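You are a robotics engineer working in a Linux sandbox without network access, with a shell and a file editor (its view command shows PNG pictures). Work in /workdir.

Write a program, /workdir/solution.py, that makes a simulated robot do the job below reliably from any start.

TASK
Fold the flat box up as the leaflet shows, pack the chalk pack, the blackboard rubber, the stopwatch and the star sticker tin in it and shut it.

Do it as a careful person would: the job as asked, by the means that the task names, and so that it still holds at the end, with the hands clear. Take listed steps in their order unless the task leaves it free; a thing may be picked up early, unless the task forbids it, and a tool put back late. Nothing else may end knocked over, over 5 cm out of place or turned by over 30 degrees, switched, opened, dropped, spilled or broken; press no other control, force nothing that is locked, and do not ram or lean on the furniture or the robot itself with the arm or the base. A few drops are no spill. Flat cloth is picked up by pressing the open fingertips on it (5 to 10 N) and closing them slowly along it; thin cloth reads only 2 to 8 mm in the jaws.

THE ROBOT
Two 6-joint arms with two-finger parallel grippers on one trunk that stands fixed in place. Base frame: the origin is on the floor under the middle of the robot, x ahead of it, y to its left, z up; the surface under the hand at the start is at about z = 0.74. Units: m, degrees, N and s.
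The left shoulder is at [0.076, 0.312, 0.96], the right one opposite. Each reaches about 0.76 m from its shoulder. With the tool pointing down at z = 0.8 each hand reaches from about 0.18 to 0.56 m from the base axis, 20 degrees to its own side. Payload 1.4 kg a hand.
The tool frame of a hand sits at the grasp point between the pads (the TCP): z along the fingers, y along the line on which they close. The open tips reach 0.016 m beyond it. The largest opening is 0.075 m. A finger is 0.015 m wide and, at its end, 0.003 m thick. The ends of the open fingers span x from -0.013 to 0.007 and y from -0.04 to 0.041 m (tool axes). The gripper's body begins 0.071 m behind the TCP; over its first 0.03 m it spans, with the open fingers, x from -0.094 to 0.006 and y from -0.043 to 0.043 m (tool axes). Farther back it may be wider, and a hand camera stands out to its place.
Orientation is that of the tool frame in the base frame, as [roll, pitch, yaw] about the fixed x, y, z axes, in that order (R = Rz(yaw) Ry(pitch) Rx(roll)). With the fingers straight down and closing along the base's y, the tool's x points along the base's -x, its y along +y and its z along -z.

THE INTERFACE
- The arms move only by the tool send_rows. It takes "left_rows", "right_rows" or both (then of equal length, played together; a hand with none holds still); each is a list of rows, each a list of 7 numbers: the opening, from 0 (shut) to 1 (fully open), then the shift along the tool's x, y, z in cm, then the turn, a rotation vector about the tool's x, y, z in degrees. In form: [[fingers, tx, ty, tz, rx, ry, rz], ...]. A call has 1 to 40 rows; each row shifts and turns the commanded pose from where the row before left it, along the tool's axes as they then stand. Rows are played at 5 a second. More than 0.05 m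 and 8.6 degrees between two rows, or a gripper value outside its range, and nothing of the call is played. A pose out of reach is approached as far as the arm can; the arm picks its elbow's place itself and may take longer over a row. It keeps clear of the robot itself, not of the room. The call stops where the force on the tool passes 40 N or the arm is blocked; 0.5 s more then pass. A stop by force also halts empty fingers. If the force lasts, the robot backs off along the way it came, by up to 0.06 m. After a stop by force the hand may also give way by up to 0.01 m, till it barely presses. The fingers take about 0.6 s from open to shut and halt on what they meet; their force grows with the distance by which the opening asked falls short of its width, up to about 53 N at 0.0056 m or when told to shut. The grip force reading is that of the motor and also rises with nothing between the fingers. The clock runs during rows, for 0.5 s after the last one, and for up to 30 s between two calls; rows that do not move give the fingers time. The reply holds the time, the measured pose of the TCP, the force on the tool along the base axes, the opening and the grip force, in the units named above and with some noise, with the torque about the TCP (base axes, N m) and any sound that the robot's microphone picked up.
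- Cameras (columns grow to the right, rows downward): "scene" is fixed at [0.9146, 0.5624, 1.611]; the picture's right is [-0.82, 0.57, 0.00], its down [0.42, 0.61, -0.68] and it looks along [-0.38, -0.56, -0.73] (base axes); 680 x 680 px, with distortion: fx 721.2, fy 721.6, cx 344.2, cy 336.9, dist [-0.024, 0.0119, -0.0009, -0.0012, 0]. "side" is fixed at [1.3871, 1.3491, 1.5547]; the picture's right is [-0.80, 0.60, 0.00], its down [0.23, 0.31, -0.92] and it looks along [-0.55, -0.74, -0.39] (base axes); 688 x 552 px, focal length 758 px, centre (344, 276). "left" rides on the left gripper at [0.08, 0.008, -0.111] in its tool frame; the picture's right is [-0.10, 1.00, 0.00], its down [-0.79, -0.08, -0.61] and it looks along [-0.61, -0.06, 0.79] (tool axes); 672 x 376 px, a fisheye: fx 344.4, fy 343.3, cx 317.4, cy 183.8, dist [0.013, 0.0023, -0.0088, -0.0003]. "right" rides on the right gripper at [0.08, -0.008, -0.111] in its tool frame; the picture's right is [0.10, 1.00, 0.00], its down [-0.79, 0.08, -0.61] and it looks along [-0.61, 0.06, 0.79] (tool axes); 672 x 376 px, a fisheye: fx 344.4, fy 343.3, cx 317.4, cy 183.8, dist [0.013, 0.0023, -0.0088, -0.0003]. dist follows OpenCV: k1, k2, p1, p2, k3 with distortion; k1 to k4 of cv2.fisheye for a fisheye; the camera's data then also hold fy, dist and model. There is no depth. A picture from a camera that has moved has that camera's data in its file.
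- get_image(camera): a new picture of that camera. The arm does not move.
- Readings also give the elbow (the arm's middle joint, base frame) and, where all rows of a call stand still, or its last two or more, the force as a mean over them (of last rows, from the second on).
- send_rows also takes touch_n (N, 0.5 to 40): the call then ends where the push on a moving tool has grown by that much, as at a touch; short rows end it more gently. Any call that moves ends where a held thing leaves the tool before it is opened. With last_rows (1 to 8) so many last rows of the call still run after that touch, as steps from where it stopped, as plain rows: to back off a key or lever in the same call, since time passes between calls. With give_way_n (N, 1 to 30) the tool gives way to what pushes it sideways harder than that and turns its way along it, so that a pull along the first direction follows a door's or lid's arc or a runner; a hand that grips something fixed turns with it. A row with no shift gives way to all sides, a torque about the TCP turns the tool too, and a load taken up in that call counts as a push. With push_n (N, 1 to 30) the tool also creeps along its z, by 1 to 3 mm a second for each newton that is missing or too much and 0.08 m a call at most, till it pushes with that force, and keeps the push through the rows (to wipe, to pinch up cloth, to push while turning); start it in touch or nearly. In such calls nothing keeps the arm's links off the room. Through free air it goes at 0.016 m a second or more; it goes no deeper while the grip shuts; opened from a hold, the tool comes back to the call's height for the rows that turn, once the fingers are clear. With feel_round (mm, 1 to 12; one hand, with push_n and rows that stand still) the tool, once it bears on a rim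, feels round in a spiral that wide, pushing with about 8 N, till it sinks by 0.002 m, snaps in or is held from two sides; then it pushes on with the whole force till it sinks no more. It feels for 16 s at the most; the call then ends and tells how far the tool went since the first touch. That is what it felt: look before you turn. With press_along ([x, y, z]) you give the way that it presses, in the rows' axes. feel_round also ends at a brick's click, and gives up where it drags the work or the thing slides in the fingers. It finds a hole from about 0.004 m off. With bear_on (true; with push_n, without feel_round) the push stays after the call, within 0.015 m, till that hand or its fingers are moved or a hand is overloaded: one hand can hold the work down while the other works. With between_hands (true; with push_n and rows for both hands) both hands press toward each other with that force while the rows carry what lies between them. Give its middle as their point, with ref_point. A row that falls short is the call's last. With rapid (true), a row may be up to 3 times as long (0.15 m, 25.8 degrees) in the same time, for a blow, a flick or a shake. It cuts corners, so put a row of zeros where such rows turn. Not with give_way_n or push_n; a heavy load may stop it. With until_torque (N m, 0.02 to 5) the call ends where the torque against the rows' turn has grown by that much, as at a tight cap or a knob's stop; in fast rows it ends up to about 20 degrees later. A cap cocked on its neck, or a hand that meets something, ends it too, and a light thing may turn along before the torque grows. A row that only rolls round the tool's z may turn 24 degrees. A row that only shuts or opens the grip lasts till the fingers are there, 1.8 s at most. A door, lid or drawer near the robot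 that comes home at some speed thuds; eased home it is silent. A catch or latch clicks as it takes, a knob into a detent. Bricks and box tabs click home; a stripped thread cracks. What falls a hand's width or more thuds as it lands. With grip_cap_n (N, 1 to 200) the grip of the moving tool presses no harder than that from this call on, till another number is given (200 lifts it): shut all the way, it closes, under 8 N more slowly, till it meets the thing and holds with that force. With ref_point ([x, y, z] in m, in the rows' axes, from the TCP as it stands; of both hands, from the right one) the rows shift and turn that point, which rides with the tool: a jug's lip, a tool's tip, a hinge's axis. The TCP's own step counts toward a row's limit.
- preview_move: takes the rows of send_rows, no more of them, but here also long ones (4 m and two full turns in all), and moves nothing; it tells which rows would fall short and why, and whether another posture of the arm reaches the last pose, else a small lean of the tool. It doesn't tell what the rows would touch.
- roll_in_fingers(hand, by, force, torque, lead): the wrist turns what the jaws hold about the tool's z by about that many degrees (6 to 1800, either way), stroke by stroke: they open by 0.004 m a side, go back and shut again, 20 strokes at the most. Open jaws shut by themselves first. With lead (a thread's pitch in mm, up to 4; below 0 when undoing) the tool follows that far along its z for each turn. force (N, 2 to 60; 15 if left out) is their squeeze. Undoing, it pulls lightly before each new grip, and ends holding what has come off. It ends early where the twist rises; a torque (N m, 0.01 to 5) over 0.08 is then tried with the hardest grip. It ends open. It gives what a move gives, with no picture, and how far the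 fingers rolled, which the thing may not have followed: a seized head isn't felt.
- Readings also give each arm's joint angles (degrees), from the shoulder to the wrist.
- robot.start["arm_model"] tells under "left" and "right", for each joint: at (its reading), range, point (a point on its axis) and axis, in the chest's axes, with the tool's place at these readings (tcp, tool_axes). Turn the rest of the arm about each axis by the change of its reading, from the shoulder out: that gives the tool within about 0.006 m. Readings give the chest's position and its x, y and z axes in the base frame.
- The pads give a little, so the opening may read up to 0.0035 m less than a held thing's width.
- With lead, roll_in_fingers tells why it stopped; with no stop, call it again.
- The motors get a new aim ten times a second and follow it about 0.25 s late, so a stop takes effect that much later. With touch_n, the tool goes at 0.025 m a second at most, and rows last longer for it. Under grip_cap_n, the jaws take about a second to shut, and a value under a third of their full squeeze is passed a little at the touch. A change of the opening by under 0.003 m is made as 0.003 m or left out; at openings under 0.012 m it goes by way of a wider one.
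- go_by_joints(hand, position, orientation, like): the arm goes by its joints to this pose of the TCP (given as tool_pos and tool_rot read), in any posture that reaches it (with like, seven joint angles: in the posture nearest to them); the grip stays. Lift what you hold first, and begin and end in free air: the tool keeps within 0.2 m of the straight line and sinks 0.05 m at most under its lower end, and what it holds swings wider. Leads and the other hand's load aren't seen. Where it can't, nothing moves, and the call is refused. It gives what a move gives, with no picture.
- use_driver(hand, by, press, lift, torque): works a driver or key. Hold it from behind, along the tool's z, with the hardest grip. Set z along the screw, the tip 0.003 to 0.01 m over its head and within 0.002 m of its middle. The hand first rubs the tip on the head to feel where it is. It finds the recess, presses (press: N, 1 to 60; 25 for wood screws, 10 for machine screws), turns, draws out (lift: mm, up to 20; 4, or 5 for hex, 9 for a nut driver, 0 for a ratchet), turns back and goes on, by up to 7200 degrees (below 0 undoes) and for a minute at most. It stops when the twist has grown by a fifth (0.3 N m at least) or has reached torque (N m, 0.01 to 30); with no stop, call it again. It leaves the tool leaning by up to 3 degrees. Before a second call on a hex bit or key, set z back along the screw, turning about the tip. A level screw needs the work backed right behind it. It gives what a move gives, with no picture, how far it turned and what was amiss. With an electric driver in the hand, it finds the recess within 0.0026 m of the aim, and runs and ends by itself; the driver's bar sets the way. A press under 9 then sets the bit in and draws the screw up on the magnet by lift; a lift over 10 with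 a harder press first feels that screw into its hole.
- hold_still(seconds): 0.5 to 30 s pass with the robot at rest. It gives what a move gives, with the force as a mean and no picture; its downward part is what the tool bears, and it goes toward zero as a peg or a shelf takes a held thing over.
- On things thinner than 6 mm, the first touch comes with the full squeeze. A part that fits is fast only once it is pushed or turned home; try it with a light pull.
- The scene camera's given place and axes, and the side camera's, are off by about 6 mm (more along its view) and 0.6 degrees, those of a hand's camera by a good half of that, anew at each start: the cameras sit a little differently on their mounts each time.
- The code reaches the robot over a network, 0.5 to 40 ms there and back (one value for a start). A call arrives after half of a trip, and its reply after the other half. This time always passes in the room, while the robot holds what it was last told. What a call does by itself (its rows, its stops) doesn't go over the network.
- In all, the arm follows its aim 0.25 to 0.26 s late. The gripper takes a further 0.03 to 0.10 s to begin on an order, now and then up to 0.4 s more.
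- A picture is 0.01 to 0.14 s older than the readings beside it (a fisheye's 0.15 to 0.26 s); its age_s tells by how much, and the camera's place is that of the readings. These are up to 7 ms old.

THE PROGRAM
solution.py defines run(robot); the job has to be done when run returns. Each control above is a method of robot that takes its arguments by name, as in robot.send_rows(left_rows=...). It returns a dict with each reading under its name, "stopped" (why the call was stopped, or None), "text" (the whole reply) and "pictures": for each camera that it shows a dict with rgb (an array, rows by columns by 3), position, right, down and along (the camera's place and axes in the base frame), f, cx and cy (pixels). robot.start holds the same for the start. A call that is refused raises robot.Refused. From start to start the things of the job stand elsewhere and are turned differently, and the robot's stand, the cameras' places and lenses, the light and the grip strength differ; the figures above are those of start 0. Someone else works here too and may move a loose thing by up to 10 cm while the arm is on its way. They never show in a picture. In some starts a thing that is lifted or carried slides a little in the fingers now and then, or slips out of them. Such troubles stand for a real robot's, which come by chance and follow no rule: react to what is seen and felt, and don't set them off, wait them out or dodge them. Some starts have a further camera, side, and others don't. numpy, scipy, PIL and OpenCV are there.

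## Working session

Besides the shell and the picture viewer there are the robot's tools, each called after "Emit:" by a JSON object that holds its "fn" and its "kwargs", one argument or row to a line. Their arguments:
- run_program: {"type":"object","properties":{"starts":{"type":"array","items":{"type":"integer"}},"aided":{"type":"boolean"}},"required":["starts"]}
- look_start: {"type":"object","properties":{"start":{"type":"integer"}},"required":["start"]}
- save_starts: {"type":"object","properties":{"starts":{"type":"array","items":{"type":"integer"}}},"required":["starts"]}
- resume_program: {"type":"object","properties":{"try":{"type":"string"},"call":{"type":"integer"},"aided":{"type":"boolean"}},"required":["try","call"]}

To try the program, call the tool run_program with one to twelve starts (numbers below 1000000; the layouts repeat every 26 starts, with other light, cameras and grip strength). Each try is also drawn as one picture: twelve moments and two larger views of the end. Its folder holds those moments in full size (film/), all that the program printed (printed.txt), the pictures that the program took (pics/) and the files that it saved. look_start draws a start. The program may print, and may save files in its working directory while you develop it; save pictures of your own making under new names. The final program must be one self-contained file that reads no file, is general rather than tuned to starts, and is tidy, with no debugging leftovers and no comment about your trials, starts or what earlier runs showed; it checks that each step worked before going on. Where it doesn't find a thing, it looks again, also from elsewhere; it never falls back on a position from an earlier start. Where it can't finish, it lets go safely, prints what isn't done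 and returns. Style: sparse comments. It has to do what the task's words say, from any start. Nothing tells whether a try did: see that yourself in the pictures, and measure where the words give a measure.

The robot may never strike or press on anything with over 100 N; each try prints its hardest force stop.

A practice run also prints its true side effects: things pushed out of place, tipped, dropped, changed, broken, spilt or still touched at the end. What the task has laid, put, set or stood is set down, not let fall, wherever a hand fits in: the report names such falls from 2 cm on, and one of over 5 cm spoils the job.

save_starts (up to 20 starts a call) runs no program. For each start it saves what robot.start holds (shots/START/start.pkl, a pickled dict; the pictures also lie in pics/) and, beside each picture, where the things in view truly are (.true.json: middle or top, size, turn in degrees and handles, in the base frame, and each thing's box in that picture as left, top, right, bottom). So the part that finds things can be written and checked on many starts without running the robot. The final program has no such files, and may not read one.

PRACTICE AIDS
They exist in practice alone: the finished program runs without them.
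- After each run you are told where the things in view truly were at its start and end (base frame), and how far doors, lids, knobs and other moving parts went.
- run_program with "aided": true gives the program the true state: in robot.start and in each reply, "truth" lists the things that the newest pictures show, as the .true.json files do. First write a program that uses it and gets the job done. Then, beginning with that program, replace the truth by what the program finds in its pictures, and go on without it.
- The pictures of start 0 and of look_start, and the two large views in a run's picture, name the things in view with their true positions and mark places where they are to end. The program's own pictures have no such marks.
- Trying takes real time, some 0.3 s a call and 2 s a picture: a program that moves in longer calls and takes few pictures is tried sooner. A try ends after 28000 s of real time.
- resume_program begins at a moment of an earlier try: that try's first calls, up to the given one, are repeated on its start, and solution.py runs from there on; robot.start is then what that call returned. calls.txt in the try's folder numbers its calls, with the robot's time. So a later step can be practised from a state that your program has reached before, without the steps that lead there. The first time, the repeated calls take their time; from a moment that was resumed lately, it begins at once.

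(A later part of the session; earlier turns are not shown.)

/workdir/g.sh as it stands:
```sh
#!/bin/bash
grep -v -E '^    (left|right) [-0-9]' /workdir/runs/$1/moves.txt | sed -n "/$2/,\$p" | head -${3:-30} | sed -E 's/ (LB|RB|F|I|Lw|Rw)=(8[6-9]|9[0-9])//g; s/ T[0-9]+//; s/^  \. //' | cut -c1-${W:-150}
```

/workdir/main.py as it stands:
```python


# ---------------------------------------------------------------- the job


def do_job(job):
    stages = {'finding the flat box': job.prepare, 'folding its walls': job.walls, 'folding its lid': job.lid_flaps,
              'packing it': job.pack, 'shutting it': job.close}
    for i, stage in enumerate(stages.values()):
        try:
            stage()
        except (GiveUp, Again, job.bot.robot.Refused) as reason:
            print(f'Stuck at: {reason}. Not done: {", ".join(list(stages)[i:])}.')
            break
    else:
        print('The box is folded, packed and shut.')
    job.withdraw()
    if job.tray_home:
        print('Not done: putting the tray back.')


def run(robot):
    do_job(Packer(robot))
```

Emit:
{"fn": "resume_program", "kwargs": {
  "try": "082_start6",
  "call": 1136,
  "aided": true
}}

```text
start 6: the program ran to its end; ended at 1601 s after 74 calls; force stops 0; side effects: none; picture: runs/085_start6/film.png
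truly, at the start (base frame, m): flat box middle [0.339, -0.198, 0.741], turned -73.0 degrees; chalk pack middle [0.557, 0.215, 0.754], turned -90.0 degrees; flat box inside top [0.341, -0.198, 0.743], turned -73.0 degrees; blackboard rubber middle [0.464, 0.218, 0.754], turned -97.0 degrees; stopwatch middle [0.551, 0.102, 0.753], turned -83.0 degrees; star sticker tin middle [0.456, 0.109, 0.753], turned -108.0 degrees; flat box left side middle [0.302, -0.078, 0.741], turned to 0.0 degrees (shut 90.0, open 0.0); flat box left back ear middle [0.408, -0.045, 0.741], turned to 0.0 degrees (shut 90.0, open 0.0); flat box left front ear middle [0.194, -0.111, 0.741], turned to 0.0 degrees (shut 90.0, open 0.0); flat box back wall middle [0.445, -0.165, 0.741], turned to 0.0 degrees (shut 90.0, open 0.0); flat box front wall middle [0.233, -0.231, 0.741], turned to 0.0 degrees (shut 90.0, open 0.0); flat box wall top middle [0.206, -0.24, 0.741], turned to -0.0 degrees (shut 90.0, open 0.0); flat box inner wall middle [0.18, -0.248, 0.741], turned to -0.0 degrees (shut 90.0, open 0.0); flat box right side middle [0.376, -0.319, 0.741], turned to 0.0 degrees (shut 90.0, open 0.0); flat box left lid wing middle [0.515, -0.022, 0.741], turned to 0.0 degrees (shut 90.0, open 0.0); flat box lid middle [0.547, -0.134, 0.741], turned to 0.0 degrees (shut 90.0, open 0.0)
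truly, at the end (base frame, m): flat box middle [0.339, -0.089, 0.741], turned -115.0 degrees; chalk pack middle [0.339, -0.034, 0.753], turned 65.0 degrees; flat box inside top [0.341, -0.089, 0.743], turned -115.0 degrees; blackboard rubber middle [0.395, -0.06, 0.753], turned 66.0 degrees; stopwatch middle [0.3, -0.125, 0.752], turned -166.0 degrees; star sticker tin middle [0.348, -0.155, 0.752], turned 110.0 degrees; flat box right lid wing middle [0.301, -0.178, 0.769], turned to 87.9 degrees (shut 90.0, open 0.0); flat box right side middle [0.297, -0.181, 0.766], turned to 90.3 degrees (shut 90.0, open 0.0); flat box left side middle [0.382, 0.003, 0.766], turned to 90.4 degrees (shut 90.0, open 0.0); flat box left lid wing middle [0.383, -0.001, 0.769], turned to 87.9 degrees (shut 90.0, open 0.0); flat box lid middle [0.344, -0.091, 0.788], turned to 92.2 degrees (shut 90.0, open 0.0); flat box right back ear middle [0.384, -0.191, 0.766], turned to 90.0 degrees (shut 90.0, open 0.0); flat box wall top middle [0.264, -0.053, 0.791], turned to 81.3 degrees (shut 90.0, open 0.0); flat box back wall middle [0.418, -0.125, 0.766], turned to 89.7 degrees (shut 90.0, open 0.0); flat box lid flap middle [0.275, -0.059, 0.766], turned to 103.3 degrees (shut 90.0, open 0.0); flat box inner wall middle [0.267, -0.055, 0.767], turned to 97.7 degrees (shut 90.0, open 0.0)
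truly, parts that move: flat box left side turns from 90 (shut) to 0 (open) degrees: 0 at the start, 0 to 90.5 on the way, 90.4 at the end; flat box left back ear turns from 90 (shut) to 0 (open) degrees: 0 at the start, 0 to 90 on the way, 90 at the end; flat box left front ear turns from 90 (shut) to 0 (open) degrees: 0 at the start, 0 to 89.6 on the way, 89.6 at the end; flat box back wall turns from 90 (shut) to 0 (open) degrees: 0 at the start, 0 to 90.5 on the way, 89.7 at the end; flat box front wall turns from 90 (shut) to 0 (open) degrees: 0 at the start, 0 to 89.6 on the way, 89.5 at the end; flat box wall top turns from 90 (shut) to 0 (open) degrees: -0 at the start, -0 to 81.8 on the way, 81.3 at the end; flat box inner wall turns from 90 (shut) to 0 (open) degrees: -0 at the start, -0 to 98.7 on the way, 97.7 at the end; flat box right side turns from 90 (shut) to 0 (open) degrees: 0 at the start, 0 to 90.3 on the way, 90.3 at the end
shutting the lid at (352,-105,273)
  look v3 s0.76 (355,-95,-112) #1155 t1534 d(-3,-5)+1 I=95/90
  look v3 s0.56 (347,-94,-116) #1210 t1601 d(-1,-9)+1 I=96/90 B=90/90 lid=92/92 tk=100/103 Lw=88/88 Rw=88/88
real s 166 cpu 7  sl:c
```

```bash
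cd /workdir && ./g.sh 085_start6 'shutting' 40 | tail -n +10
```

```text
#1159 d(-3,-5)+1 Rw=75 |l (-24,-108,73) F(0,1,1) w0
#1161 d(-3,-5)+1 Rw=75 |r (101,279,106) F(1,-1,0) w61
#1165 d(-3,-5)+1 Rw=75 |l (-6,-96,21) F(-2,-3,1) w0 |r (69,290,38) F(-1,1,1) w61
#1167 d(-4,-10)+0 lid=36 tk=104 |r (68,19,133) F(-1,4,2) w61
#1168 d(-4,-10)+0 lid=37 tk=104 |r (68,18,132) F(-2,4,0) w61
#1170 d(-4,-10)+0 lid=27 tk=104 |r (68,46,147) F(2,-3,-1) w61
#1172 d(-4,-10)+0 lid=27 tk=104 |l (-18,-105,58) F(3,3,-2) w0 |r (68,46,147) F(1,-3,-1) w61
#1174 d(-4,-10)-0 B=85 lid=27 tk=104 |l (-188,-106,202) F(1,0,-3) w0 |r (68,46,147) F(2,-2,-2) w61
#1176 d(-4,-10)+0 B=85 lid=27 tk=104 |l (-152,15,158) F(0,-7,-2) w0 |r (68,47,147) F(1,-3,-1) w61
#1178 d(-3,-9)+0 B=85 lid=27 tk=104 |l (-113,19,144) F(-2,-9,-2) w0 |r (68,46,148) F(-1,2,1) w51
#1180 d(-2,-13)-1 B=85 lid=26 tk=104 |l (-96,16,146) F(-2,1,0) w0 |r (67,45,148) F(0,4,2) w43
#1182 d(-2,-14)-2 B=89 lid=27 tk=104 |l (-96,5,138) F(-2,7,1) w0 |r (66,30,142) F(2,4,0) w43
#1184 d(-2,-14)-2 lid=32 tk=104 |l (-96,-6,128) F(-2,6,2) w0 |r (66,20,136) F(0,4,3) w44
#1186 d(-1,-15)-2 tk=104 |l (-96,-15,119) F(-1,6,1) w0 |r (65,12,128) F(-1,5,2) w47
#1188 d(-1,-16)-3 lid=44 tk=104 Rw=103 |l (-96,-22,107) F(-2,4,-1) w0 |r (64,6,119) F(1,4,4) w45
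#1190 d(-1,-16)-3 lid=49 tk=104 Rw=102 |l (-97,-28,97) F(-3,2,0) w0 |r (64,1,111) F(1,5,4) w48
#1192 d(-1,-16)-3 lid=57 tk=104 Rw=104 |l (-99,-35,85) F(-1,4,0) w0 |r (63,-6,100) F(3,3,6) w48
#1194 d(0,-16)-3 B=90 lid=67 tk=104 |l (-164,-25,107) F(1,0,-2) w0 |r (66,-9,84) F(-1,0,4) w52
#1196 d(0,-16)-3 lid=73 tk=104 |r (67,-12,76) F(-1,0,5) w52
#1198 d(0,-16)-3 lid=83 tk=103 |r (72,-16,61) F(-2,2,3) w52
#1200 d(0,-17)-3 tk=103 |r (79,-18,48) F(-1,0,6) w52
#1202 d(0,-17)-3 tk=103 |r (79,-18,46) F(3,1,25) w52
#1203 d(0,-17)-3 tk=103 |r (79,-18,46) F(2,0,23) w52
#1205 d(0,-17)-3 tk=103 |r (69,-16,120) F(1,0,-2) w52
  look v3 s0.56 (347,-94,-116) #1210 t1601 d(-1,-9)+1/90 B=90/90 lid=92/92 tk=100/103/88/88
real s 166 cpu 7  sl:c
```

```bash
cd /workdir && mkdir -p bak/086 && cp core.py plan.py sight.py job.py fold.py lid.py pack.py main.py bak/086/ && ./mk.sh x4 && python -c "import solution"
```

```text
(no output)
```

Emit:
{"fn": "run_program", "kwargs": {
  "starts": [26,27,29,31,32,35,36,37,45,46,48,50],
  "aided": true
}}

```text
start 26: the program ran to its end; ended at 1363 s after 850 calls; force stops 1, the hardest at 40 N; side effects: none; picture: runs/086_start26/film.png
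truly, at the start (base frame, m): flat box middle [0.31, -0.117, 0.741], turned -134.0 degrees; chalk pack middle [0.546, 0.171, 0.754], turned 45.0 degrees; flat box inside top [0.311, -0.119, 0.743], turned -134.0 degrees; blackboard rubber middle [0.61, 0.103, 0.754], turned 38.0 degrees; stopwatch middle [0.63, 0.247, 0.753], turned 52.0 degrees; star sticker tin middle [0.692, 0.176, 0.753], turned 27.0 degrees; flat box left side middle [0.398, -0.027, 0.741], turned to 0.0 degrees (shut 90.0, open 0.0); flat box front wall middle [0.23, -0.04, 0.741], turned to -0.0 degrees (shut 90.0, open 0.0); flat box back wall middle [0.389, -0.195, 0.741], turned to -0.0 degrees (shut 90.0, open 0.0); flat box wall top middle [0.21, -0.02, 0.741], turned to -0.0 degrees (shut 90.0, open 0.0); flat box left front ear middle [0.318, 0.051, 0.741], turned to -0.0 degrees (shut 90.0, open 0.0); flat box left back ear middle [0.477, -0.105, 0.741], turned to 0.0 degrees (shut 90.0, open 0.0); flat box inner wall middle [0.191, -0.001, 0.741], turned to -0.0 degrees (shut 90.0, open 0.0); flat box right side middle [0.222, -0.208, 0.741], turned to 0.0 degrees (shut 90.0, open 0.0); flat box right front ear middle [0.141, -0.129, 0.741], turned to -0.0 degrees (shut 90.0, open 0.0); flat box right back ear middle [0.301, -0.285, 0.741], turned to 0.0 degrees (shut 90.0, open 0.0)
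truly, at the end (base frame, m): flat box middle [0.384, -0.174, 0.741], turned -127.0 degrees; chalk pack middle [0.546, 0.171, 0.754], turned 45.0 degrees; flat box inside top [0.386, -0.175, 0.743], turned -127.0 degrees; blackboard rubber middle [0.61, 0.103, 0.754], turned 38.0 degrees; stopwatch middle [0.63, 0.247, 0.753], turned 52.0 degrees; star sticker tin middle [0.692, 0.176, 0.753], turned 27.0 degrees; flat box right back ear middle [0.406, -0.283, 0.766], turned to 89.8 degrees (shut 90.0, open 0.0); flat box right side middle [0.323, -0.254, 0.766], turned to 90.3 degrees (shut 90.0, open 0.0); flat box right lid wing middle [0.489, -0.4, 0.742], turned to 0.1 degrees (shut 90.0, open 0.0); flat box back wall middle [0.473, -0.241, 0.742], turned to 0.3 degrees (shut 90.0, open 0.0); flat box right front ear middle [0.274, -0.18, 0.766], turned to 89.6 degrees (shut 90.0, open 0.0); flat box lid middle [0.557, -0.306, 0.742], turned to -0.4 degrees (shut 90.0, open 0.0); flat box wall top middle [0.318, -0.123, 0.791], turned to 90.3 degrees (shut 90.0, open 0.0); flat box left back ear middle [0.495, -0.166, 0.765], turned to 89.7 degrees (shut 90.0, open 0.0); flat box inner wall middle [0.321, -0.125, 0.766], turned to 88.9 degrees (shut 90.0, open 0.0); flat box front wall middle [0.315, -0.121, 0.766], turned to 89.4 degrees (shut 90.0, open 0.0)
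truly, parts that move: flat box left side turns from 90 (shut) to 0 (open) degrees: 0 at the start, 0 to 160.2 on the way, 91.6 at the end; flat box front wall turns from 90 (shut) to 0 (open) degrees: -0 at the start, -2.2 to 90.7 on the way, 89.4 at the end; flat box back wall turns from 90 (shut) to 0 (open) degrees: -0 at the start, -5.4 to 20.8 on the way, 0.3 at the end; flat box wall top turns from 90 (shut) to 0 (open) degrees: -0 at the start, -0.1 to 98.6 on the way, 90.3 at the end; flat box left front ear turns from 90 (shut) to 0 (open) degrees: -0 at the start, -76.5 to 139.2 on the way, 89.6 at the end; flat box left back ear turns from 90 (shut) to 0 (open) degrees: 0 at the start, -76.5 to 152.9 on the way, 89.7 at the end; flat box inner wall turns from 90 (shut) to 0 (open) degrees: -0 at the start, -0 to 109.9 on the way, 88.9 at the end; flat box right side turns from 90 (shut) to 0 (open) degrees: 0 at the start, 0 to 149.2 on the way, 90.3 at the end
Stuck at: folding up the back wall. Not done: folding its lid, packing it, shutting it.
real s 2508 cpu 187  lb:d rfe:c! lfe:! fw:c! bw:cccc!!!

start 27: the simulator could not run this start; take another

start 29: the program did not end by itself; ended at 112 s after 82 calls; force stops 0; side effects: none; picture: runs/086_start29/film.png
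truly, at the start (base frame, m): flat box middle [0.368, -0.131, 0.741], turned -113.0 degrees; chalk pack middle [0.575, 0.106, 0.754], turned 129.0 degrees; flat box inside top [0.369, -0.131, 0.743], turned -113.0 degrees; blackboard rubber middle [0.649, 0.162, 0.754], turned 122.0 degrees; stopwatch middle [0.508, 0.197, 0.753], turned 136.0 degrees; star sticker tin middle [0.586, 0.252, 0.753], turned 111.0 degrees; flat box front wall middle [0.265, -0.087, 0.741], turned to -0.0 degrees (shut 90.0, open 0.0); flat box wall top middle [0.24, -0.076, 0.741], turned to -0.0 degrees (shut 90.0, open 0.0); flat box inner wall middle [0.215, -0.065, 0.741], turned to -0.0 degrees (shut 90.0, open 0.0); flat box right front ear middle [0.215, -0.202, 0.741], turned to -0.0 degrees (shut 90.0, open 0.0); flat box right side middle [0.318, -0.247, 0.741], turned to 0.0 degrees (shut 90.0, open 0.0); flat box left front ear middle [0.314, 0.029, 0.741], turned to -0.0 degrees (shut 90.0, open 0.0); flat box left side middle [0.417, -0.015, 0.741], turned to 0.0 degrees (shut 90.0, open 0.0); flat box back wall middle [0.47, -0.175, 0.741], turned to -0.0 degrees (shut 90.0, open 0.0); flat box right back ear middle [0.42, -0.29, 0.741], turned to 0.0 degrees (shut 90.0, open 0.0); flat box left back ear middle [0.519, -0.059, 0.741], turned to 0.0 degrees (shut 90.0, open 0.0)
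truly, at the end (base frame, m): flat box middle [0.368, -0.131, 0.741], turned -113.0 degrees; chalk pack middle [0.575, 0.106, 0.754], turned 129.0 degrees; flat box inside top [0.369, -0.131, 0.743], turned -113.0 degrees; blackboard rubber middle [0.649, 0.162, 0.754], turned 122.0 degrees; stopwatch middle [0.508, 0.197, 0.753], turned 136.0 degrees; star sticker tin middle [0.586, 0.252, 0.753], turned 111.0 degrees; flat box right side middle [0.318, -0.247, 0.741], turned to 0.0 degrees (shut 90.0, open 0.0); flat box right back ear middle [0.42, -0.29, 0.741], turned to 0.0 degrees (shut 90.0, open 0.0); flat box back wall middle [0.47, -0.175, 0.741], turned to -0.0 degrees (shut 90.0, open 0.0); flat box right front ear middle [0.215, -0.202, 0.741], turned to -0.0 degrees (shut 90.0, open 0.0); flat box right lid wing middle [0.525, -0.324, 0.741], turned to 0.0 degrees (shut 90.0, open 0.0); flat box front wall middle [0.265, -0.087, 0.741], turned to -0.0 degrees (shut 90.0, open 0.0); flat box lid middle [0.567, -0.216, 0.741], turned to 0.0 degrees (shut 90.0, open 0.0); flat box wall top middle [0.24, -0.076, 0.741], turned to -0.0 degrees (shut 90.0, open 0.0); flat box inner wall middle [0.215, -0.065, 0.741], turned to -0.0 degrees (shut 90.0, open 0.0); flat box left side middle [0.417, -0.015, 0.741], turned to 0.0 degrees (shut 90.0, open 0.0)
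truly, parts that move: flat box front wall turns from 90 (shut) to 0 (open) degrees: -0 at the start, -0 to -0 on the way, -0 at the end; flat box wall top turns from 90 (shut) to 0 (open) degrees: -0 at the start, -0 to -0 on the way, -0 at the end; flat box inner wall turns from 90 (shut) to 0 (open) degrees: -0 at the start, -0 to -0 on the way, -0 at the end; flat box right front ear turns from 90 (shut) to 0 (open) degrees: -0 at the start, -0 to -0 on the way, -0 at the end; flat box right side turns from 90 (shut) to 0 (open) degrees: 0 at the start, 0 to 0 on the way, 0 at the end; flat box left front ear turns from 90 (shut) to 0 (open) degrees: -0 at the start, -0 to -0 on the way, -0 at the end; flat box left side turns from 90 (shut) to 0 (open) degrees: 0 at the start, 0 to 0 on the way, 0 at the end; flat box back wall turns from 90 (shut) to 0 (open) degrees: -0 at the start, -0 to -0 on the way, -0 at the end

start 31: the program ran to its end; ended at 1686 s after 1038 calls; force stops 0; side effects: none; picture: runs/086_start31/film.png
truly, at the start (base frame, m): flat box middle [0.289, -0.128, 0.741], turned -140.0 degrees; chalk pack middle [0.524, 0.028, 0.754], turned 48.0 degrees; flat box inside top [0.29, -0.13, 0.743], turned -140.0 degrees; blackboard rubber middle [0.591, -0.037, 0.754], turned 41.0 degrees; stopwatch middle [0.603, 0.108, 0.753], turned 55.0 degrees; star sticker tin middle [0.669, 0.04, 0.753], turned 30.0 degrees; flat box left front ear middle [0.314, 0.039, 0.741], turned to -0.0 degrees (shut 90.0, open 0.0); flat box back wall middle [0.36, -0.214, 0.741], turned to -0.0 degrees (shut 90.0, open 0.0); flat box left side middle [0.386, -0.048, 0.741], turned to 0.0 degrees (shut 90.0, open 0.0); flat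 box front wall middle [0.218, -0.043, 0.741], turned to -0.0 degrees (shut 90.0, open 0.0); flat box inner wall middle [0.183, 0.0, 0.741], turned to -0.0 degrees (shut 90.0, open 0.0); flat box right side middle [0.192, -0.209, 0.741], turned to 0.0 degrees (shut 90.0, open 0.0); flat box wall top middle [0.2, -0.021, 0.741], turned to -0.0 degrees (shut 90.0, open 0.0); flat box left back ear middle [0.457, -0.133, 0.741], turned to 0.0 degrees (shut 90.0, open 0.0); flat box right back ear middle [0.263, -0.294, 0.741], turned to 0.0 degrees (shut 90.0, open 0.0); flat box right front ear middle [0.12, -0.122, 0.741], turned to -0.0 degrees (shut 90.0, open 0.0)
truly, at the end (base frame, m): flat box middle [0.39, -0.18, 0.742], turned -129.0 degrees; chalk pack middle [0.528, 0.028, 0.754], turned 48.0 degrees; flat box inside top [0.392, -0.182, 0.743], turned -129.0 degrees; blackboard rubber middle [0.596, -0.034, 0.754], turned 41.0 degrees; stopwatch middle [0.608, 0.108, 0.753], turned 53.0 degrees; star sticker tin middle [0.674, 0.035, 0.753], turned 29.0 degrees; flat box right back ear middle [0.408, -0.29, 0.766], turned to 89.9 degrees (shut 90.0, open 0.0); flat box right lid wing middle [0.488, -0.41, 0.742], turned to 0.2 degrees (shut 90.0, open 0.0); flat box right side middle [0.326, -0.259, 0.766], turned to 90.0 degrees (shut 90.0, open 0.0); flat box back wall middle [0.477, -0.251, 0.742], turned to -0.0 degrees (shut 90.0, open 0.0); flat box right front ear middle [0.28, -0.184, 0.766], turned to 89.6 degrees (shut 90.0, open 0.0); flat box lid middle [0.559, -0.318, 0.741], turned to 0.0 degrees (shut 90.0, open 0.0); flat box wall top middle [0.326, -0.128, 0.791], turned to 89.5 degrees (shut 90.0, open 0.0); flat box left back ear middle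 [0.501, -0.176, 0.765], turned to 89.4 degrees (shut 90.0, open 0.0); flat box inner wall middle [0.329, -0.13, 0.767], turned to 89.7 degrees (shut 90.0, open 0.0); flat box front wall middle [0.323, -0.126, 0.766], turned to 89.4 degrees (shut 90.0, open 0.0)
truly, parts that move: flat box left front ear turns from 90 (shut) to 0 (open) degrees: -0 at the start, -77.6 to 139.6 on the way, 89.6 at the end; flat box back wall turns from 90 (shut) to 0 (open) degrees: -0 at the start, -2.1 to 12.5 on the way, -0 at the end; flat box left side turns from 90 (shut) to 0 (open) degrees: 0 at the start, 0 to 160.5 on the way, 91.6 at the end; flat box front wall turns from 90 (shut) to 0 (open) degrees: -0 at the start, -0.7 to 90.6 on the way, 89.4 at the end; flat box inner wall turns from 90 (shut) to 0 (open) degrees: -0 at the start, -0.1 to 100.2 on the way, 89.7 at the end; flat box right side turns from 90 (shut) to 0 (open) degrees: 0 at the start, 0 to 157.3 on the way, 90 at the end; flat box wall top turns from 90 (shut) to 0 (open) degrees: -0 at the start, -0.1 to 98.5 on the way, 89.5 at the end; flat box left back ear turns from 90 (shut) to 0 (open) degrees: 0 at the start, -77.5 to 152.4 on the way, 89.4 at the end
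Stuck at: folding up the back wall. Not done: folding its lid, packing it, shutting it.
real s 2850 cpu 197 s lb:dd! rs:! ls:cc!! rfe:c! lfe:! lbe:c fw:c fw:c bw:ccc!!!s

start 32: the program ran to its end; ended at 1390 s after 882 calls; force stops 1, the hardest at 40 N; side effects: none; picture: runs/086_start32/film.png
truly, at the start (base frame, m): flat box middle [0.339, -0.198, 0.741], turned -73.0 degrees; chalk pack middle [0.557, 0.215, 0.754], turned -90.0 degrees; flat box inside top [0.341, -0.198, 0.743], turned -73.0 degrees; blackboard rubber middle [0.464, 0.218, 0.754], turned -97.0 degrees; stopwatch middle [0.551, 0.102, 0.753], turned -83.0 degrees; star sticker tin middle [0.456, 0.109, 0.753], turned -108.0 degrees; flat box left side middle [0.302, -0.078, 0.741], turned to 0.0 degrees (shut 90.0, open 0.0); desk things tray middle [0.506, 0.166, 0.746], turned -93.0 degrees; flat box left front ear middle [0.194, -0.111, 0.741], turned to 0.0 degrees (shut 90.0, open 0.0); flat box front wall middle [0.233, -0.231, 0.741], turned to 0.0 degrees (shut 90.0, open 0.0); flat box left back ear middle [0.408, -0.045, 0.741], turned to 0.0 degrees (shut 90.0, open 0.0); flat box back wall middle [0.445, -0.165, 0.741], turned to 0.0 degrees (shut 90.0, open 0.0); flat box wall top middle [0.206, -0.24, 0.741], turned to -0.0 degrees (shut 90.0, open 0.0); flat box inner wall middle [0.18, -0.248, 0.741], turned to -0.0 degrees (shut 90.0, open 0.0); flat box right side middle [0.376, -0.319, 0.741], turned to 0.0 degrees (shut 90.0, open 0.0); flat box left lid wing middle [0.515, -0.022, 0.741], turned to 0.0 degrees (shut 90.0, open 0.0)
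truly, at the end (base frame, m): flat box middle [0.387, -0.16, 0.741], turned -123.0 degrees; chalk pack middle [0.56, 0.225, 0.754], turned -92.0 degrees; flat box inside top [0.388, -0.161, 0.743], turned -123.0 degrees; blackboard rubber middle [0.471, 0.232, 0.754], turned -100.0 degrees; stopwatch middle [0.551, 0.105, 0.753], turned -84.0 degrees; star sticker tin middle [0.458, 0.116, 0.753], turned -108.0 degrees; flat box right back ear middle [0.416, -0.267, 0.766], turned to 90.0 degrees (shut 90.0, open 0.0); flat box right side middle [0.331, -0.245, 0.766], turned to 90.2 degrees (shut 90.0, open 0.0); flat box right lid wing middle [0.508, -0.378, 0.743], turned to 0.5 degrees (shut 90.0, open 0.0); flat box right front ear middle [0.277, -0.175, 0.766], turned to 89.6 degrees (shut 90.0, open 0.0); flat box back wall middle [0.48, -0.221, 0.742], turned to 1.0 degrees (shut 90.0, open 0.0); flat box lid middle [0.568, -0.279, 0.742], turned to -1.0 degrees (shut 90.0, open 0.0); flat box wall top middle [0.317, -0.114, 0.791], turned to 90.2 degrees (shut 90.0, open 0.0); flat box inner wall middle [0.32, -0.116, 0.766], turned to 89.0 degrees (shut 90.0, open 0.0); flat box front wall middle [0.314, -0.113, 0.766], turned to 89.4 degrees (shut 90.0, open 0.0); flat box left back ear middle [0.497, -0.145, 0.765], turned to 88.9 degrees (shut 90.0, open 0.0)
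truly, parts that move: flat box left side turns from 90 (shut) to 0 (open) degrees: 0 at the start, 0 to 160.5 on the way, 91.6 at the end; flat box left front ear turns from 90 (shut) to 0 (open) degrees: 0 at the start, -77.6 to 139.6 on the way, 89.6 at the end; flat box front wall turns from 90 (shut) to 0 (open) degrees: 0 at the start, -2.2 to 90.6 on the way, 89.4 at the end; flat box left back ear turns from 90 (shut) to 0 (open) degrees: 0 at the start, -77.6 to 150.9 on the way, 88.9 at the end; flat box back wall turns from 90 (shut) to 0 (open) degrees: 0 at the start, -0.6 to 16.1 on the way, 1 at the end; flat box wall top turns from 90 (shut) to 0 (open) degrees: -0 at the start, -0.2 to 98.5 on the way, 90.2 at the end; flat box inner wall turns from 90 (shut) to 0 (open) degrees: -0 at the start, -0 to 109.9 on the way, 89 at the end; flat box right side turns from 90 (shut) to 0 (open) degrees: 0 at the start, 0 to 150.4 on the way, 90.2 at the end
Stuck at: folding up the back wall. Not done: folding its lid, packing it, shutting it.
real s 2502 cpu 153 s lb:dddd rfe:c! lfe:! fw:c bw:cccc!!!s

start 35: the program ran to its end; ended at 1499 s after 1042 calls; force stops 1, the hardest at 40 N; side effects: desk tray was pushed out of place; picture: runs/086_start35/film.png
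truly, at the start (base frame, m): flat box middle [0.369, -0.242, 0.741], turned -133.0 degrees; chalk pack middle [0.542, 0.071, 0.754], turned 49.0 degrees; flat box inside top [0.371, -0.243, 0.743], turned -133.0 degrees; blackboard rubber middle [0.611, 0.008, 0.754], turned 42.0 degrees; stopwatch middle [0.62, 0.154, 0.753], turned 56.0 degrees; star sticker tin middle [0.687, 0.087, 0.753], turned 31.0 degrees; flat box front wall middle [0.288, -0.166, 0.741], turned to -0.0 degrees (shut 90.0, open 0.0); flat box wall top middle [0.267, -0.147, 0.741], turned to -0.0 degrees (shut 90.0, open 0.0); flat box inner wall middle [0.247, -0.129, 0.741], turned to -0.0 degrees (shut 90.0, open 0.0); flat box right side middle [0.284, -0.335, 0.741], turned to 0.0 degrees (shut 90.0, open 0.0); flat box left side middle [0.455, -0.149, 0.741], turned to 0.0 degrees (shut 90.0, open 0.0); flat box right front ear middle [0.201, -0.258, 0.741], turned to -0.0 degrees (shut 90.0, open 0.0); flat box left front ear middle [0.372, -0.073, 0.741], turned to -0.0 degrees (shut 90.0, open 0.0); flat box back wall middle [0.451, -0.317, 0.741], turned to -0.0 degrees (shut 90.0, open 0.0); flat box right back ear middle [0.365, -0.409, 0.741], turned to 0.0 degrees (shut 90.0, open 0.0); flat box left back ear middle [0.536, -0.224, 0.741], turned to 0.0 degrees (shut 90.0, open 0.0)
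truly, at the end (base frame, m): flat box middle [0.4, -0.167, 0.741], turned -127.0 degrees; chalk pack middle [0.563, 0.011, 0.754], turned 112.0 degrees; flat box inside top [0.401, -0.168, 0.743], turned -127.0 degrees; blackboard rubber middle [0.644, 0.049, 0.754], turned 105.0 degrees; stopwatch middle [0.558, 0.127, 0.753], turned 107.0 degrees; star sticker tin middle [0.643, 0.136, 0.753], turned 80.0 degrees; flat box right back ear middle [0.424, -0.277, 0.766], turned to 85.8 degrees (shut 90.0, open 0.0); flat box right side middle [0.339, -0.249, 0.766], turned to 89.9 degrees (shut 90.0, open 0.0); flat box right lid wing middle [0.507, -0.392, 0.742], turned to 0.2 degrees (shut 90.0, open 0.0); flat box back wall middle [0.489, -0.234, 0.741], turned to 0.0 degrees (shut 90.0, open 0.0); flat box right front ear middle [0.29, -0.175, 0.766], turned to 89.6 degrees (shut 90.0, open 0.0); flat box lid middle [0.574, -0.297, 0.741], turned to -0.0 degrees (shut 90.0, open 0.0); flat box wall top middle [0.333, -0.117, 0.791], turned to 87.4 degrees (shut 90.0, open 0.0); flat box inner wall middle [0.336, -0.12, 0.767], turned to 91.7 degrees (shut 90.0, open 0.0); flat box front wall middle [0.33, -0.115, 0.766], turned to 89.4 degrees (shut 90.0, open 0.0); flat box left back ear middle [0.511, -0.158, 0.765], turned to 88.7 degrees (shut 90.0, open 0.0)
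truly, parts that move: flat box front wall turns from 90 (shut) to 0 (open) degrees: -0 at the start, -0 to 90.6 on the way, 89.4 at the end; flat box wall top turns from 90 (shut) to 0 (open) degrees: -0 at the start, -0.1 to 98.6 on the way, 87.4 at the end; flat box inner wall turns from 90 (shut) to 0 (open) degrees: -0 at the start, -0 to 109.9 on the way, 91.7 at the end; flat box right side turns from 90 (shut) to 0 (open) degrees: 0 at the start, 0 to 146.6 on the way, 89.9 at the end; flat box left side turns from 90 (shut) to 0 (open) degrees: 0 at the start, 0 to 160.4 on the way, 91.6 at the end; flat box right front ear turns from 90 (shut) to 0 (open) degrees: -0 at the start, -27.9 to 139.7 on the way, 89.6 at the end; flat box left front ear turns from 90 (shut) to 0 (open) degrees: -0 at the start, -77.1 to 140.9 on the way, 89.6 at the end; flat box back wall turns from 90 (shut) to 0 (open) degrees: -0 at the start, -2.2 to 14.7 on the way, 0 at the end
Stuck at: folding up the back wall. Not done: folding its lid, packing it, shutting it.
Not done: putting the tray back.
real s 2684 cpu 192 s lb:d rfe:c lfe:! fw:!! bw:cccc!!!ssssss

start 36: the simulator could not run this start; take another

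start 37: the program ran to its end; ended at 1242 s after 797 calls; force stops 0; side effects: none; picture: runs/086_start37/film.png
truly, at the start (base frame, m): flat box middle [0.403, -0.168, 0.741], turned -105.0 degrees; chalk pack middle [0.559, 0.065, 0.754], turned -176.0 degrees; flat box inside top [0.404, -0.168, 0.743], turned -105.0 degrees; blackboard rubber middle [0.554, 0.158, 0.754], turned 177.0 degrees; stopwatch middle [0.445, 0.061, 0.753], turned -169.0 degrees; star sticker tin middle [0.444, 0.156, 0.753], turned 166.0 degrees; flat box front wall middle [0.295, -0.139, 0.741], turned to -0.0 degrees (shut 90.0, open 0.0); flat box wall top middle [0.268, -0.132, 0.741], turned to -0.0 degrees (shut 90.0, open 0.0); flat box inner wall middle [0.242, -0.125, 0.741], turned to -0.0 degrees (shut 90.0, open 0.0); flat box right side middle [0.37, -0.29, 0.741], turned to 0.0 degrees (shut 90.0, open 0.0); flat box left side middle [0.436, -0.046, 0.741], turned to 0.0 degrees (shut 90.0, open 0.0); flat box right front ear middle [0.262, -0.26, 0.741], turned to -0.0 degrees (shut 90.0, open 0.0); flat box left front ear middle [0.327, -0.017, 0.741], turned to -0.0 degrees (shut 90.0, open 0.0); flat box back wall middle [0.51, -0.197, 0.741], turned to -0.0 degrees (shut 90.0, open 0.0); desk things tray middle [0.505, 0.111, 0.746], turned -179.0 degrees; flat box right back ear middle [0.477, -0.318, 0.741], turned to 0.0 degrees (shut 90.0, open 0.0)
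truly, at the end (base frame, m): flat box middle [0.379, -0.176, 0.742], turned -127.0 degrees; chalk pack middle [0.558, 0.076, 0.754], turned -171.0 degrees; flat box inside top [0.38, -0.177, 0.743], turned -127.0 degrees; blackboard rubber middle [0.55, 0.161, 0.754], turned 179.0 degrees; stopwatch middle [0.445, 0.063, 0.753], turned -164.0 degrees; star sticker tin middle [0.442, 0.16, 0.753], turned 167.0 degrees; flat box right back ear middle [0.401, -0.285, 0.766], turned to 88.8 degrees (shut 90.0, open 0.0); flat box right side middle [0.317, -0.256, 0.766], turned to 90.3 degrees (shut 90.0, open 0.0); flat box right lid wing middle [0.484, -0.402, 0.742], turned to 0.4 degrees (shut 90.0, open 0.0); flat box back wall middle [0.467, -0.243, 0.742], turned to -0.0 degrees (shut 90.0, open 0.0); flat box right front ear middle [0.269, -0.183, 0.766], turned to 89.6 degrees (shut 90.0, open 0.0); flat box lid middle [0.552, -0.307, 0.741], turned to 0.0 degrees (shut 90.0, open 0.0); flat box wall top middle [0.312, -0.125, 0.791], turned to 90.0 degrees (shut 90.0, open 0.0); flat box inner wall middle [0.315, -0.127, 0.766], turned to 89.2 degrees (shut 90.0, open 0.0); flat box left back ear middle [0.489, -0.168, 0.765], turned to 89.8 degrees (shut 90.0, open 0.0); flat box front wall middle [0.31, -0.123, 0.766], turned to 89.4 degrees (shut 90.0, open 0.0)
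truly, parts that move: flat box front wall turns from 90 (shut) to 0 (open) degrees: -0 at the start, -1.7 to 90.6 on the way, 89.4 at the end; flat box wall top turns from 90 (shut) to 0 (open) degrees: -0 at the start, -0.1 to 98.4 on the way, 90 at the end; flat box inner wall turns from 90 (shut) to 0 (open) degrees: -0 at the start, -0 to 109.9 on the way, 89.2 at the end; flat box right side turns from 90 (shut) to 0 (open) degrees: 0 at the start, 0 to 150.9 on the way, 90.3 at the end; flat box left side turns from 90 (shut) to 0 (open) degrees: 0 at the start, 0 to 160.5 on the way, 91.6 at the end; flat box right front ear turns from 90 (shut) to 0 (open) degrees: -0 at the start, -45.4 to 139.7 on the way, 89.6 at the end; flat box left front ear turns from 90 (shut) to 0 (open) degrees: -0 at the start, -77.7 to 140.4 on the way, 89.6 at the end; flat box back wall turns from 90 (shut) to 0 (open) degrees: -0 at the start, -4.1 to 14.7 on the way, -0 at the end
Stuck at: folding up the back wall. Not done: folding its lid, packing it, shutting it.
real s 2377 cpu 173 s lb:d rfe:c! lfe:! bw:cccc!!!s

start 45: the simulator could not run this start; take another

start 46: the program ran to its end; ended at 1339 s after 928 calls; force stops 0; side effects: none; picture: runs/086_start46/film.png
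truly, at the start (base frame, m): flat box middle [0.368, -0.204, 0.741], turned -157.0 degrees; chalk pack middle [0.61, -0.086, 0.754], turned 104.0 degrees; flat box inside top [0.368, -0.206, 0.743], turned -157.0 degrees; blackboard rubber middle [0.701, -0.066, 0.754], turned 97.0 degrees; stopwatch middle [0.587, 0.025, 0.753], turned 111.0 degrees; star sticker tin middle [0.68, 0.042, 0.753], turned 86.0 degrees; flat box right side middle [0.251, -0.252, 0.741], turned to 0.0 degrees (shut 90.0, open 0.0); flat box right back ear middle [0.294, -0.355, 0.741], turned to 0.0 degrees (shut 90.0, open 0.0); flat box back wall middle [0.41, -0.307, 0.741], turned to -0.0 degrees (shut 90.0, open 0.0); flat box inner wall middle [0.304, -0.05, 0.741], turned to -0.0 degrees (shut 90.0, open 0.0); flat box right front ear middle [0.208, -0.148, 0.741], turned to -0.0 degrees (shut 90.0, open 0.0); flat box front wall middle [0.325, -0.101, 0.741], turned to -0.0 degrees (shut 90.0, open 0.0); flat box wall top middle [0.314, -0.076, 0.741], turned to -0.0 degrees (shut 90.0, open 0.0); flat box left side middle [0.484, -0.156, 0.741], turned to 0.0 degrees (shut 90.0, open 0.0); flat box left front ear middle [0.441, -0.052, 0.741], turned to -0.0 degrees (shut 90.0, open 0.0); flat box right lid wing middle [0.345, -0.452, 0.741], turned to 0.0 degrees (shut 90.0, open 0.0)
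truly, at the end (base frame, m): flat box middle [0.384, -0.138, 0.742], turned -142.0 degrees; chalk pack middle [0.628, -0.066, 0.754], turned 112.0 degrees; flat box inside top [0.385, -0.14, 0.743], turned -142.0 degrees; blackboard rubber middle [0.707, -0.056, 0.754], turned 100.0 degrees; stopwatch middle [0.594, 0.025, 0.753], turned 112.0 degrees; star sticker tin middle [0.688, 0.035, 0.753], turned 88.0 degrees; flat box right lid wing middle [0.43, -0.383, 0.742], turned to 0.0 degrees (shut 90.0, open 0.0); flat box right back ear middle [0.378, -0.25, 0.766], turned to 90.0 degrees (shut 90.0, open 0.0); flat box right side middle [0.305, -0.201, 0.766], turned to 90.2 degrees (shut 90.0, open 0.0); flat box lid middle [0.519, -0.309, 0.742], turned to -0.1 degrees (shut 90.0, open 0.0); flat box back wall middle [0.453, -0.226, 0.742], turned to 0.1 degrees (shut 90.0, open 0.0); flat box lid flap middle [0.582, -0.389, 0.742], turned to 0.5 degrees (shut 90.0, open 0.0); flat box right front ear middle [0.276, -0.118, 0.766], turned to 89.6 degrees (shut 90.0, open 0.0); flat box left back ear middle [0.494, -0.158, 0.766], turned to 89.7 degrees (shut 90.0, open 0.0); flat box wall top middle [0.333, -0.073, 0.79], turned to 94.7 degrees (shut 90.0, open 0.0); flat box inner wall middle [0.335, -0.076, 0.766], turned to 84.4 degrees (shut 90.0, open 0.0)
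truly, parts that move: flat box right side turns from 90 (shut) to 0 (open) degrees: 0 at the start, 0 to 149.1 on the way, 90.2 at the end; flat box right back ear turns from 90 (shut) to 0 (open) degrees: 0 at the start, -38.4 to 152.8 on the way, 90 at the end; flat box back wall turns from 90 (shut) to 0 (open) degrees: -0 at the start, -6.5 to 22 on the way, 0.1 at the end; flat box inner wall turns from 90 (shut) to 0 (open) degrees: -0 at the start, -0 to 111 on the way, 84.4 at the end; flat box right front ear turns from 90 (shut) to 0 (open) degrees: -0 at the start, -38.5 to 139.1 on the way, 89.6 at the end; flat box front wall turns from 90 (shut) to 0 (open) degrees: -0 at the start, -3 to 90.6 on the way, 89.5 at the end; flat box wall top turns from 90 (shut) to 0 (open) degrees: -0 at the start, -0.1 to 98.5 on the way, 94.7 at the end; flat box left side turns from 90 (shut) to 0 (open) degrees: 0 at the start, 0 to 160.2 on the way, 90.1 at the end
Stuck at: locking the front wall. Not done: folding its walls, folding its lid, packing it, shutting it.
real s 2594 cpu 163 s lb:dd rfe:c! lfe:! lbe:c fw:c fw:!!!s

start 48: the program ran to its end; ended at 1764 s after 1177 calls; force stops 0; side effects: none; picture: runs/086_start48/film.png
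truly, at the start (base frame, m): flat box middle [0.338, -0.171, 0.741], turned -71.0 degrees; chalk pack middle [0.414, 0.233, 0.754], turned -53.0 degrees; flat box inside top [0.339, -0.171, 0.743], turned -71.0 degrees; blackboard rubber middle [0.338, 0.179, 0.754], turned -60.0 degrees; stopwatch middle [0.478, 0.14, 0.753], turned -46.0 degrees; star sticker tin middle [0.399, 0.087, 0.753], turned -71.0 degrees; flat box left side middle [0.296, -0.052, 0.741], turned to 0.0 degrees (shut 90.0, open 0.0); desk things tray middle [0.404, 0.163, 0.746], turned -56.0 degrees; flat box front wall middle [0.233, -0.208, 0.741], turned to -0.0 degrees (shut 90.0, open 0.0); flat box left front ear middle [0.19, -0.09, 0.741], turned to -0.0 degrees (shut 90.0, open 0.0); flat box wall top middle [0.206, -0.218, 0.741], turned to -0.0 degrees (shut 90.0, open 0.0); flat box back wall middle [0.442, -0.134, 0.741], turned to -0.0 degrees (shut 90.0, open 0.0); flat box inner wall middle [0.181, -0.227, 0.741], turned to -0.0 degrees (shut 90.0, open 0.0); flat box left back ear middle [0.4, -0.016, 0.741], turned to 0.0 degrees (shut 90.0, open 0.0); flat box right side middle [0.38, -0.29, 0.741], turned to 0.0 degrees (shut 90.0, open 0.0); flat box right front ear middle [0.274, -0.328, 0.741], turned to -0.0 degrees (shut 90.0, open 0.0)
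truly, at the end (base frame, m): flat box middle [0.395, -0.17, 0.742], turned -126.0 degrees; chalk pack middle [0.415, 0.237, 0.754], turned -51.0 degrees; flat box inside top [0.397, -0.171, 0.743], turned -126.0 degrees; blackboard rubber middle [0.339, 0.183, 0.754], turned -58.0 degrees; stopwatch middle [0.485, 0.157, 0.753], turned -42.0 degrees; star sticker tin middle [0.408, 0.098, 0.753], turned -66.0 degrees; flat box right back ear middle [0.42, -0.279, 0.766], turned to 88.3 degrees (shut 90.0, open 0.0); flat box right side middle [0.336, -0.252, 0.766], turned to 89.8 degrees (shut 90.0, open 0.0); flat box right lid wing middle [0.505, -0.394, 0.742], turned to 0.1 degrees (shut 90.0, open 0.0); flat box back wall middle [0.485, -0.235, 0.742], turned to -0.1 degrees (shut 90.0, open 0.0); flat box right front ear middle [0.285, -0.179, 0.766], turned to 89.6 degrees (shut 90.0, open 0.0); flat box lid middle [0.571, -0.298, 0.741], turned to 0.1 degrees (shut 90.0, open 0.0); flat box wall top middle [0.328, -0.121, 0.791], turned to 88.7 degrees (shut 90.0, open 0.0); desk things tray middle [0.405, 0.168, 0.746], turned -55.0 degrees; flat box inner wall middle [0.331, -0.123, 0.767], turned to 90.5 degrees (shut 90.0, open 0.0); flat box front wall middle [0.325, -0.119, 0.766], turned to 89.4 degrees (shut 90.0, open 0.0)
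truly, parts that move: flat box left side turns from 90 (shut) to 0 (open) degrees: 0 at the start, 0 to 160.2 on the way, 91.5 at the end; flat box front wall turns from 90 (shut) to 0 (open) degrees: -0 at the start, -2 to 90.7 on the way, 89.4 at the end; flat box left front ear turns from 90 (shut) to 0 (open) degrees: -0 at the start, -76.7 to 139.4 on the way, 89.6 at the end; flat box wall top turns from 90 (shut) to 0 (open) degrees: -0 at the start, -0.1 to 98.6 on the way, 88.7 at the end; flat box back wall turns from 90 (shut) to 0 (open) degrees: -0 at the start, -4.5 to 13.3 on the way, -0.1 at the end; flat box inner wall turns from 90 (shut) to 0 (open) degrees: -0 at the start, -0.3 to 112.1 on the way, 90.5 at the end; flat box left back ear turns from 90 (shut) to 0 (open) degrees: 0 at the start, -76.7 to 152.8 on the way, 89.5 at the end; flat box right side turns from 90 (shut) to 0 (open) degrees: 0 at the start, 0 to 146.8 on the way, 89.8 at the end
Stuck at: folding up the back wall. Not done: folding its lid, packing it, shutting it.
real s 3065 cpu 215 s lb:dddd rfe:cc! lfe:! fw:c!!! bw:cccc!!!s

start 50: the simulator could not run this start; take another
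```

```bash
cd /workdir; W=130 ./g.sh 086_start37 'up the back wall' 42; cat runs/086_start29/printed.txt | tail -3; tail -2 runs/086_start29/calls.txt; free -g; nproc
```

```text
folding up the back wall at (384,-126,209)
#567 d(-2,-9)+2 |r (191,240,205) F(-3,3,2) w13
#569 d(-2,-9)+1 |l (-74,-84,85) F(2,-9,0) w36
#573 d(-2,-9)+1 |l (-74,-84,21) F(0,0,2) w36
#575 d(-2,-11)+2 |l (-74,-85,19) F(-1,-2,2) w9
#577 d(-8,-10)+1 |l (-76,-86,19) F(-2,-3,8) w9
#579 d(-8,-10)+1 |l (-77,-83,75) F(0,3,-2) w30
  look v3 s0.79 (388,-118,-124) #584 t976 d(-6,-9)+1
#586 d(-6,-9)+1 |l (-311,-240,201) F(-1,4,2) w30
#588 d(-4,-9)+1 |l (25,-81,72) F(-2,-3,3) w36
#590 d(-4,-9)+2 |r (140,215,119) F(1,-7,0) w75
#594 d(28,15)+2 |l (70,-58,64) F(-3,-6,18) w36
#596 d(31,24)+2 |l (73,-52,65) F(-4,-1,15) w1
    the fingers are empty
#598 d(33,22)+1 |l (42,-52,92) F(-1,3,-3) w14
#600 d(33,22)+1 |l (41,-52,114) F(1,-2,-1) w14
#602 d(33,22)+1 |r (187,228,113) F(-1,0,-2) w75
#604 d(33,22)+1 |r (188,227,131) F(-1,0,-3) w75
  look v3 s0.71 (396,-161,-126) #609 t1006 d(2,-8)+3
#611 d(2,-8)+3 |l (-181,-216,202) F(1,4,2) w14
#613 d(2,-8)+3 |l (-78,-82,87) F(0,0,0) w36
#615 d(2,-8)+3 |r (253,109,204) F(0,5,2) w75
#619 d(2,-8)+3 |l (-77,-84,21) F(0,0,2) w36
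#621 d(2,-8)+2 |l (-77,-85,19) F(0,1,1) w9
#623 d(7,-10)+1 |l (-77,-85,19) F(0,-1,7) w9
#625 d(7,-10)+1 |l (-77,-83,75) F(-1,-3,-2) w30
  look v3 s0.78 (381,-128,-124) #630 t1036 d(-4,-9)+1
#632 d(-4,-9)+1 |l (-325,-239,202) F(-2,4,2) w30
#634 d(-3,-8)+1 |l (25,-78,71) F(0,-6,5) w36
#636 d(-3,-8)+1 |r (139,187,108) F(0,-2,1) w75
#640 d(30,15)+3 |l (71,-56,65) F(-4,-6,17) w36
#642 d(34,25)+1 |l (73,-51,66) F(-3,0,16) w1
    the fingers are empty
#644 d(36,24)+0 |l (41,-51,93) F(1,0,-2) w14
#646 d(36,24)+0 |l (41,-51,113) F(1,3,-4) w14
#648 d(36,24)+0 |r (187,199,102) F(0,-1,-1) w75
#650 d(36,24)-0 |r (187,199,121) F(0,3,-2) w75
#657 d(36,24)-0 |l (-323,-236,201) F(-1,4,2) w14
#659 d(36,24)+0 |r (129,65,202) F(-3,5,2) w75
  look v3 s0.86 (385,-181,-125) #660 t1073 d(-5,-8)+1
#662 d(-5,-8)+1 |r (232,101,204) F(-2,3,1) w75
#664 d(-5,-8)+1 |l (-77,-84,86) F(-4,-9,0) w36
81 112.4 s send_rows
82 112.5 s get_image
               total        used        free      shared  buff/cache   available
Mem:               3           0           3           0           0           3
Swap:              0           0           0
2
```

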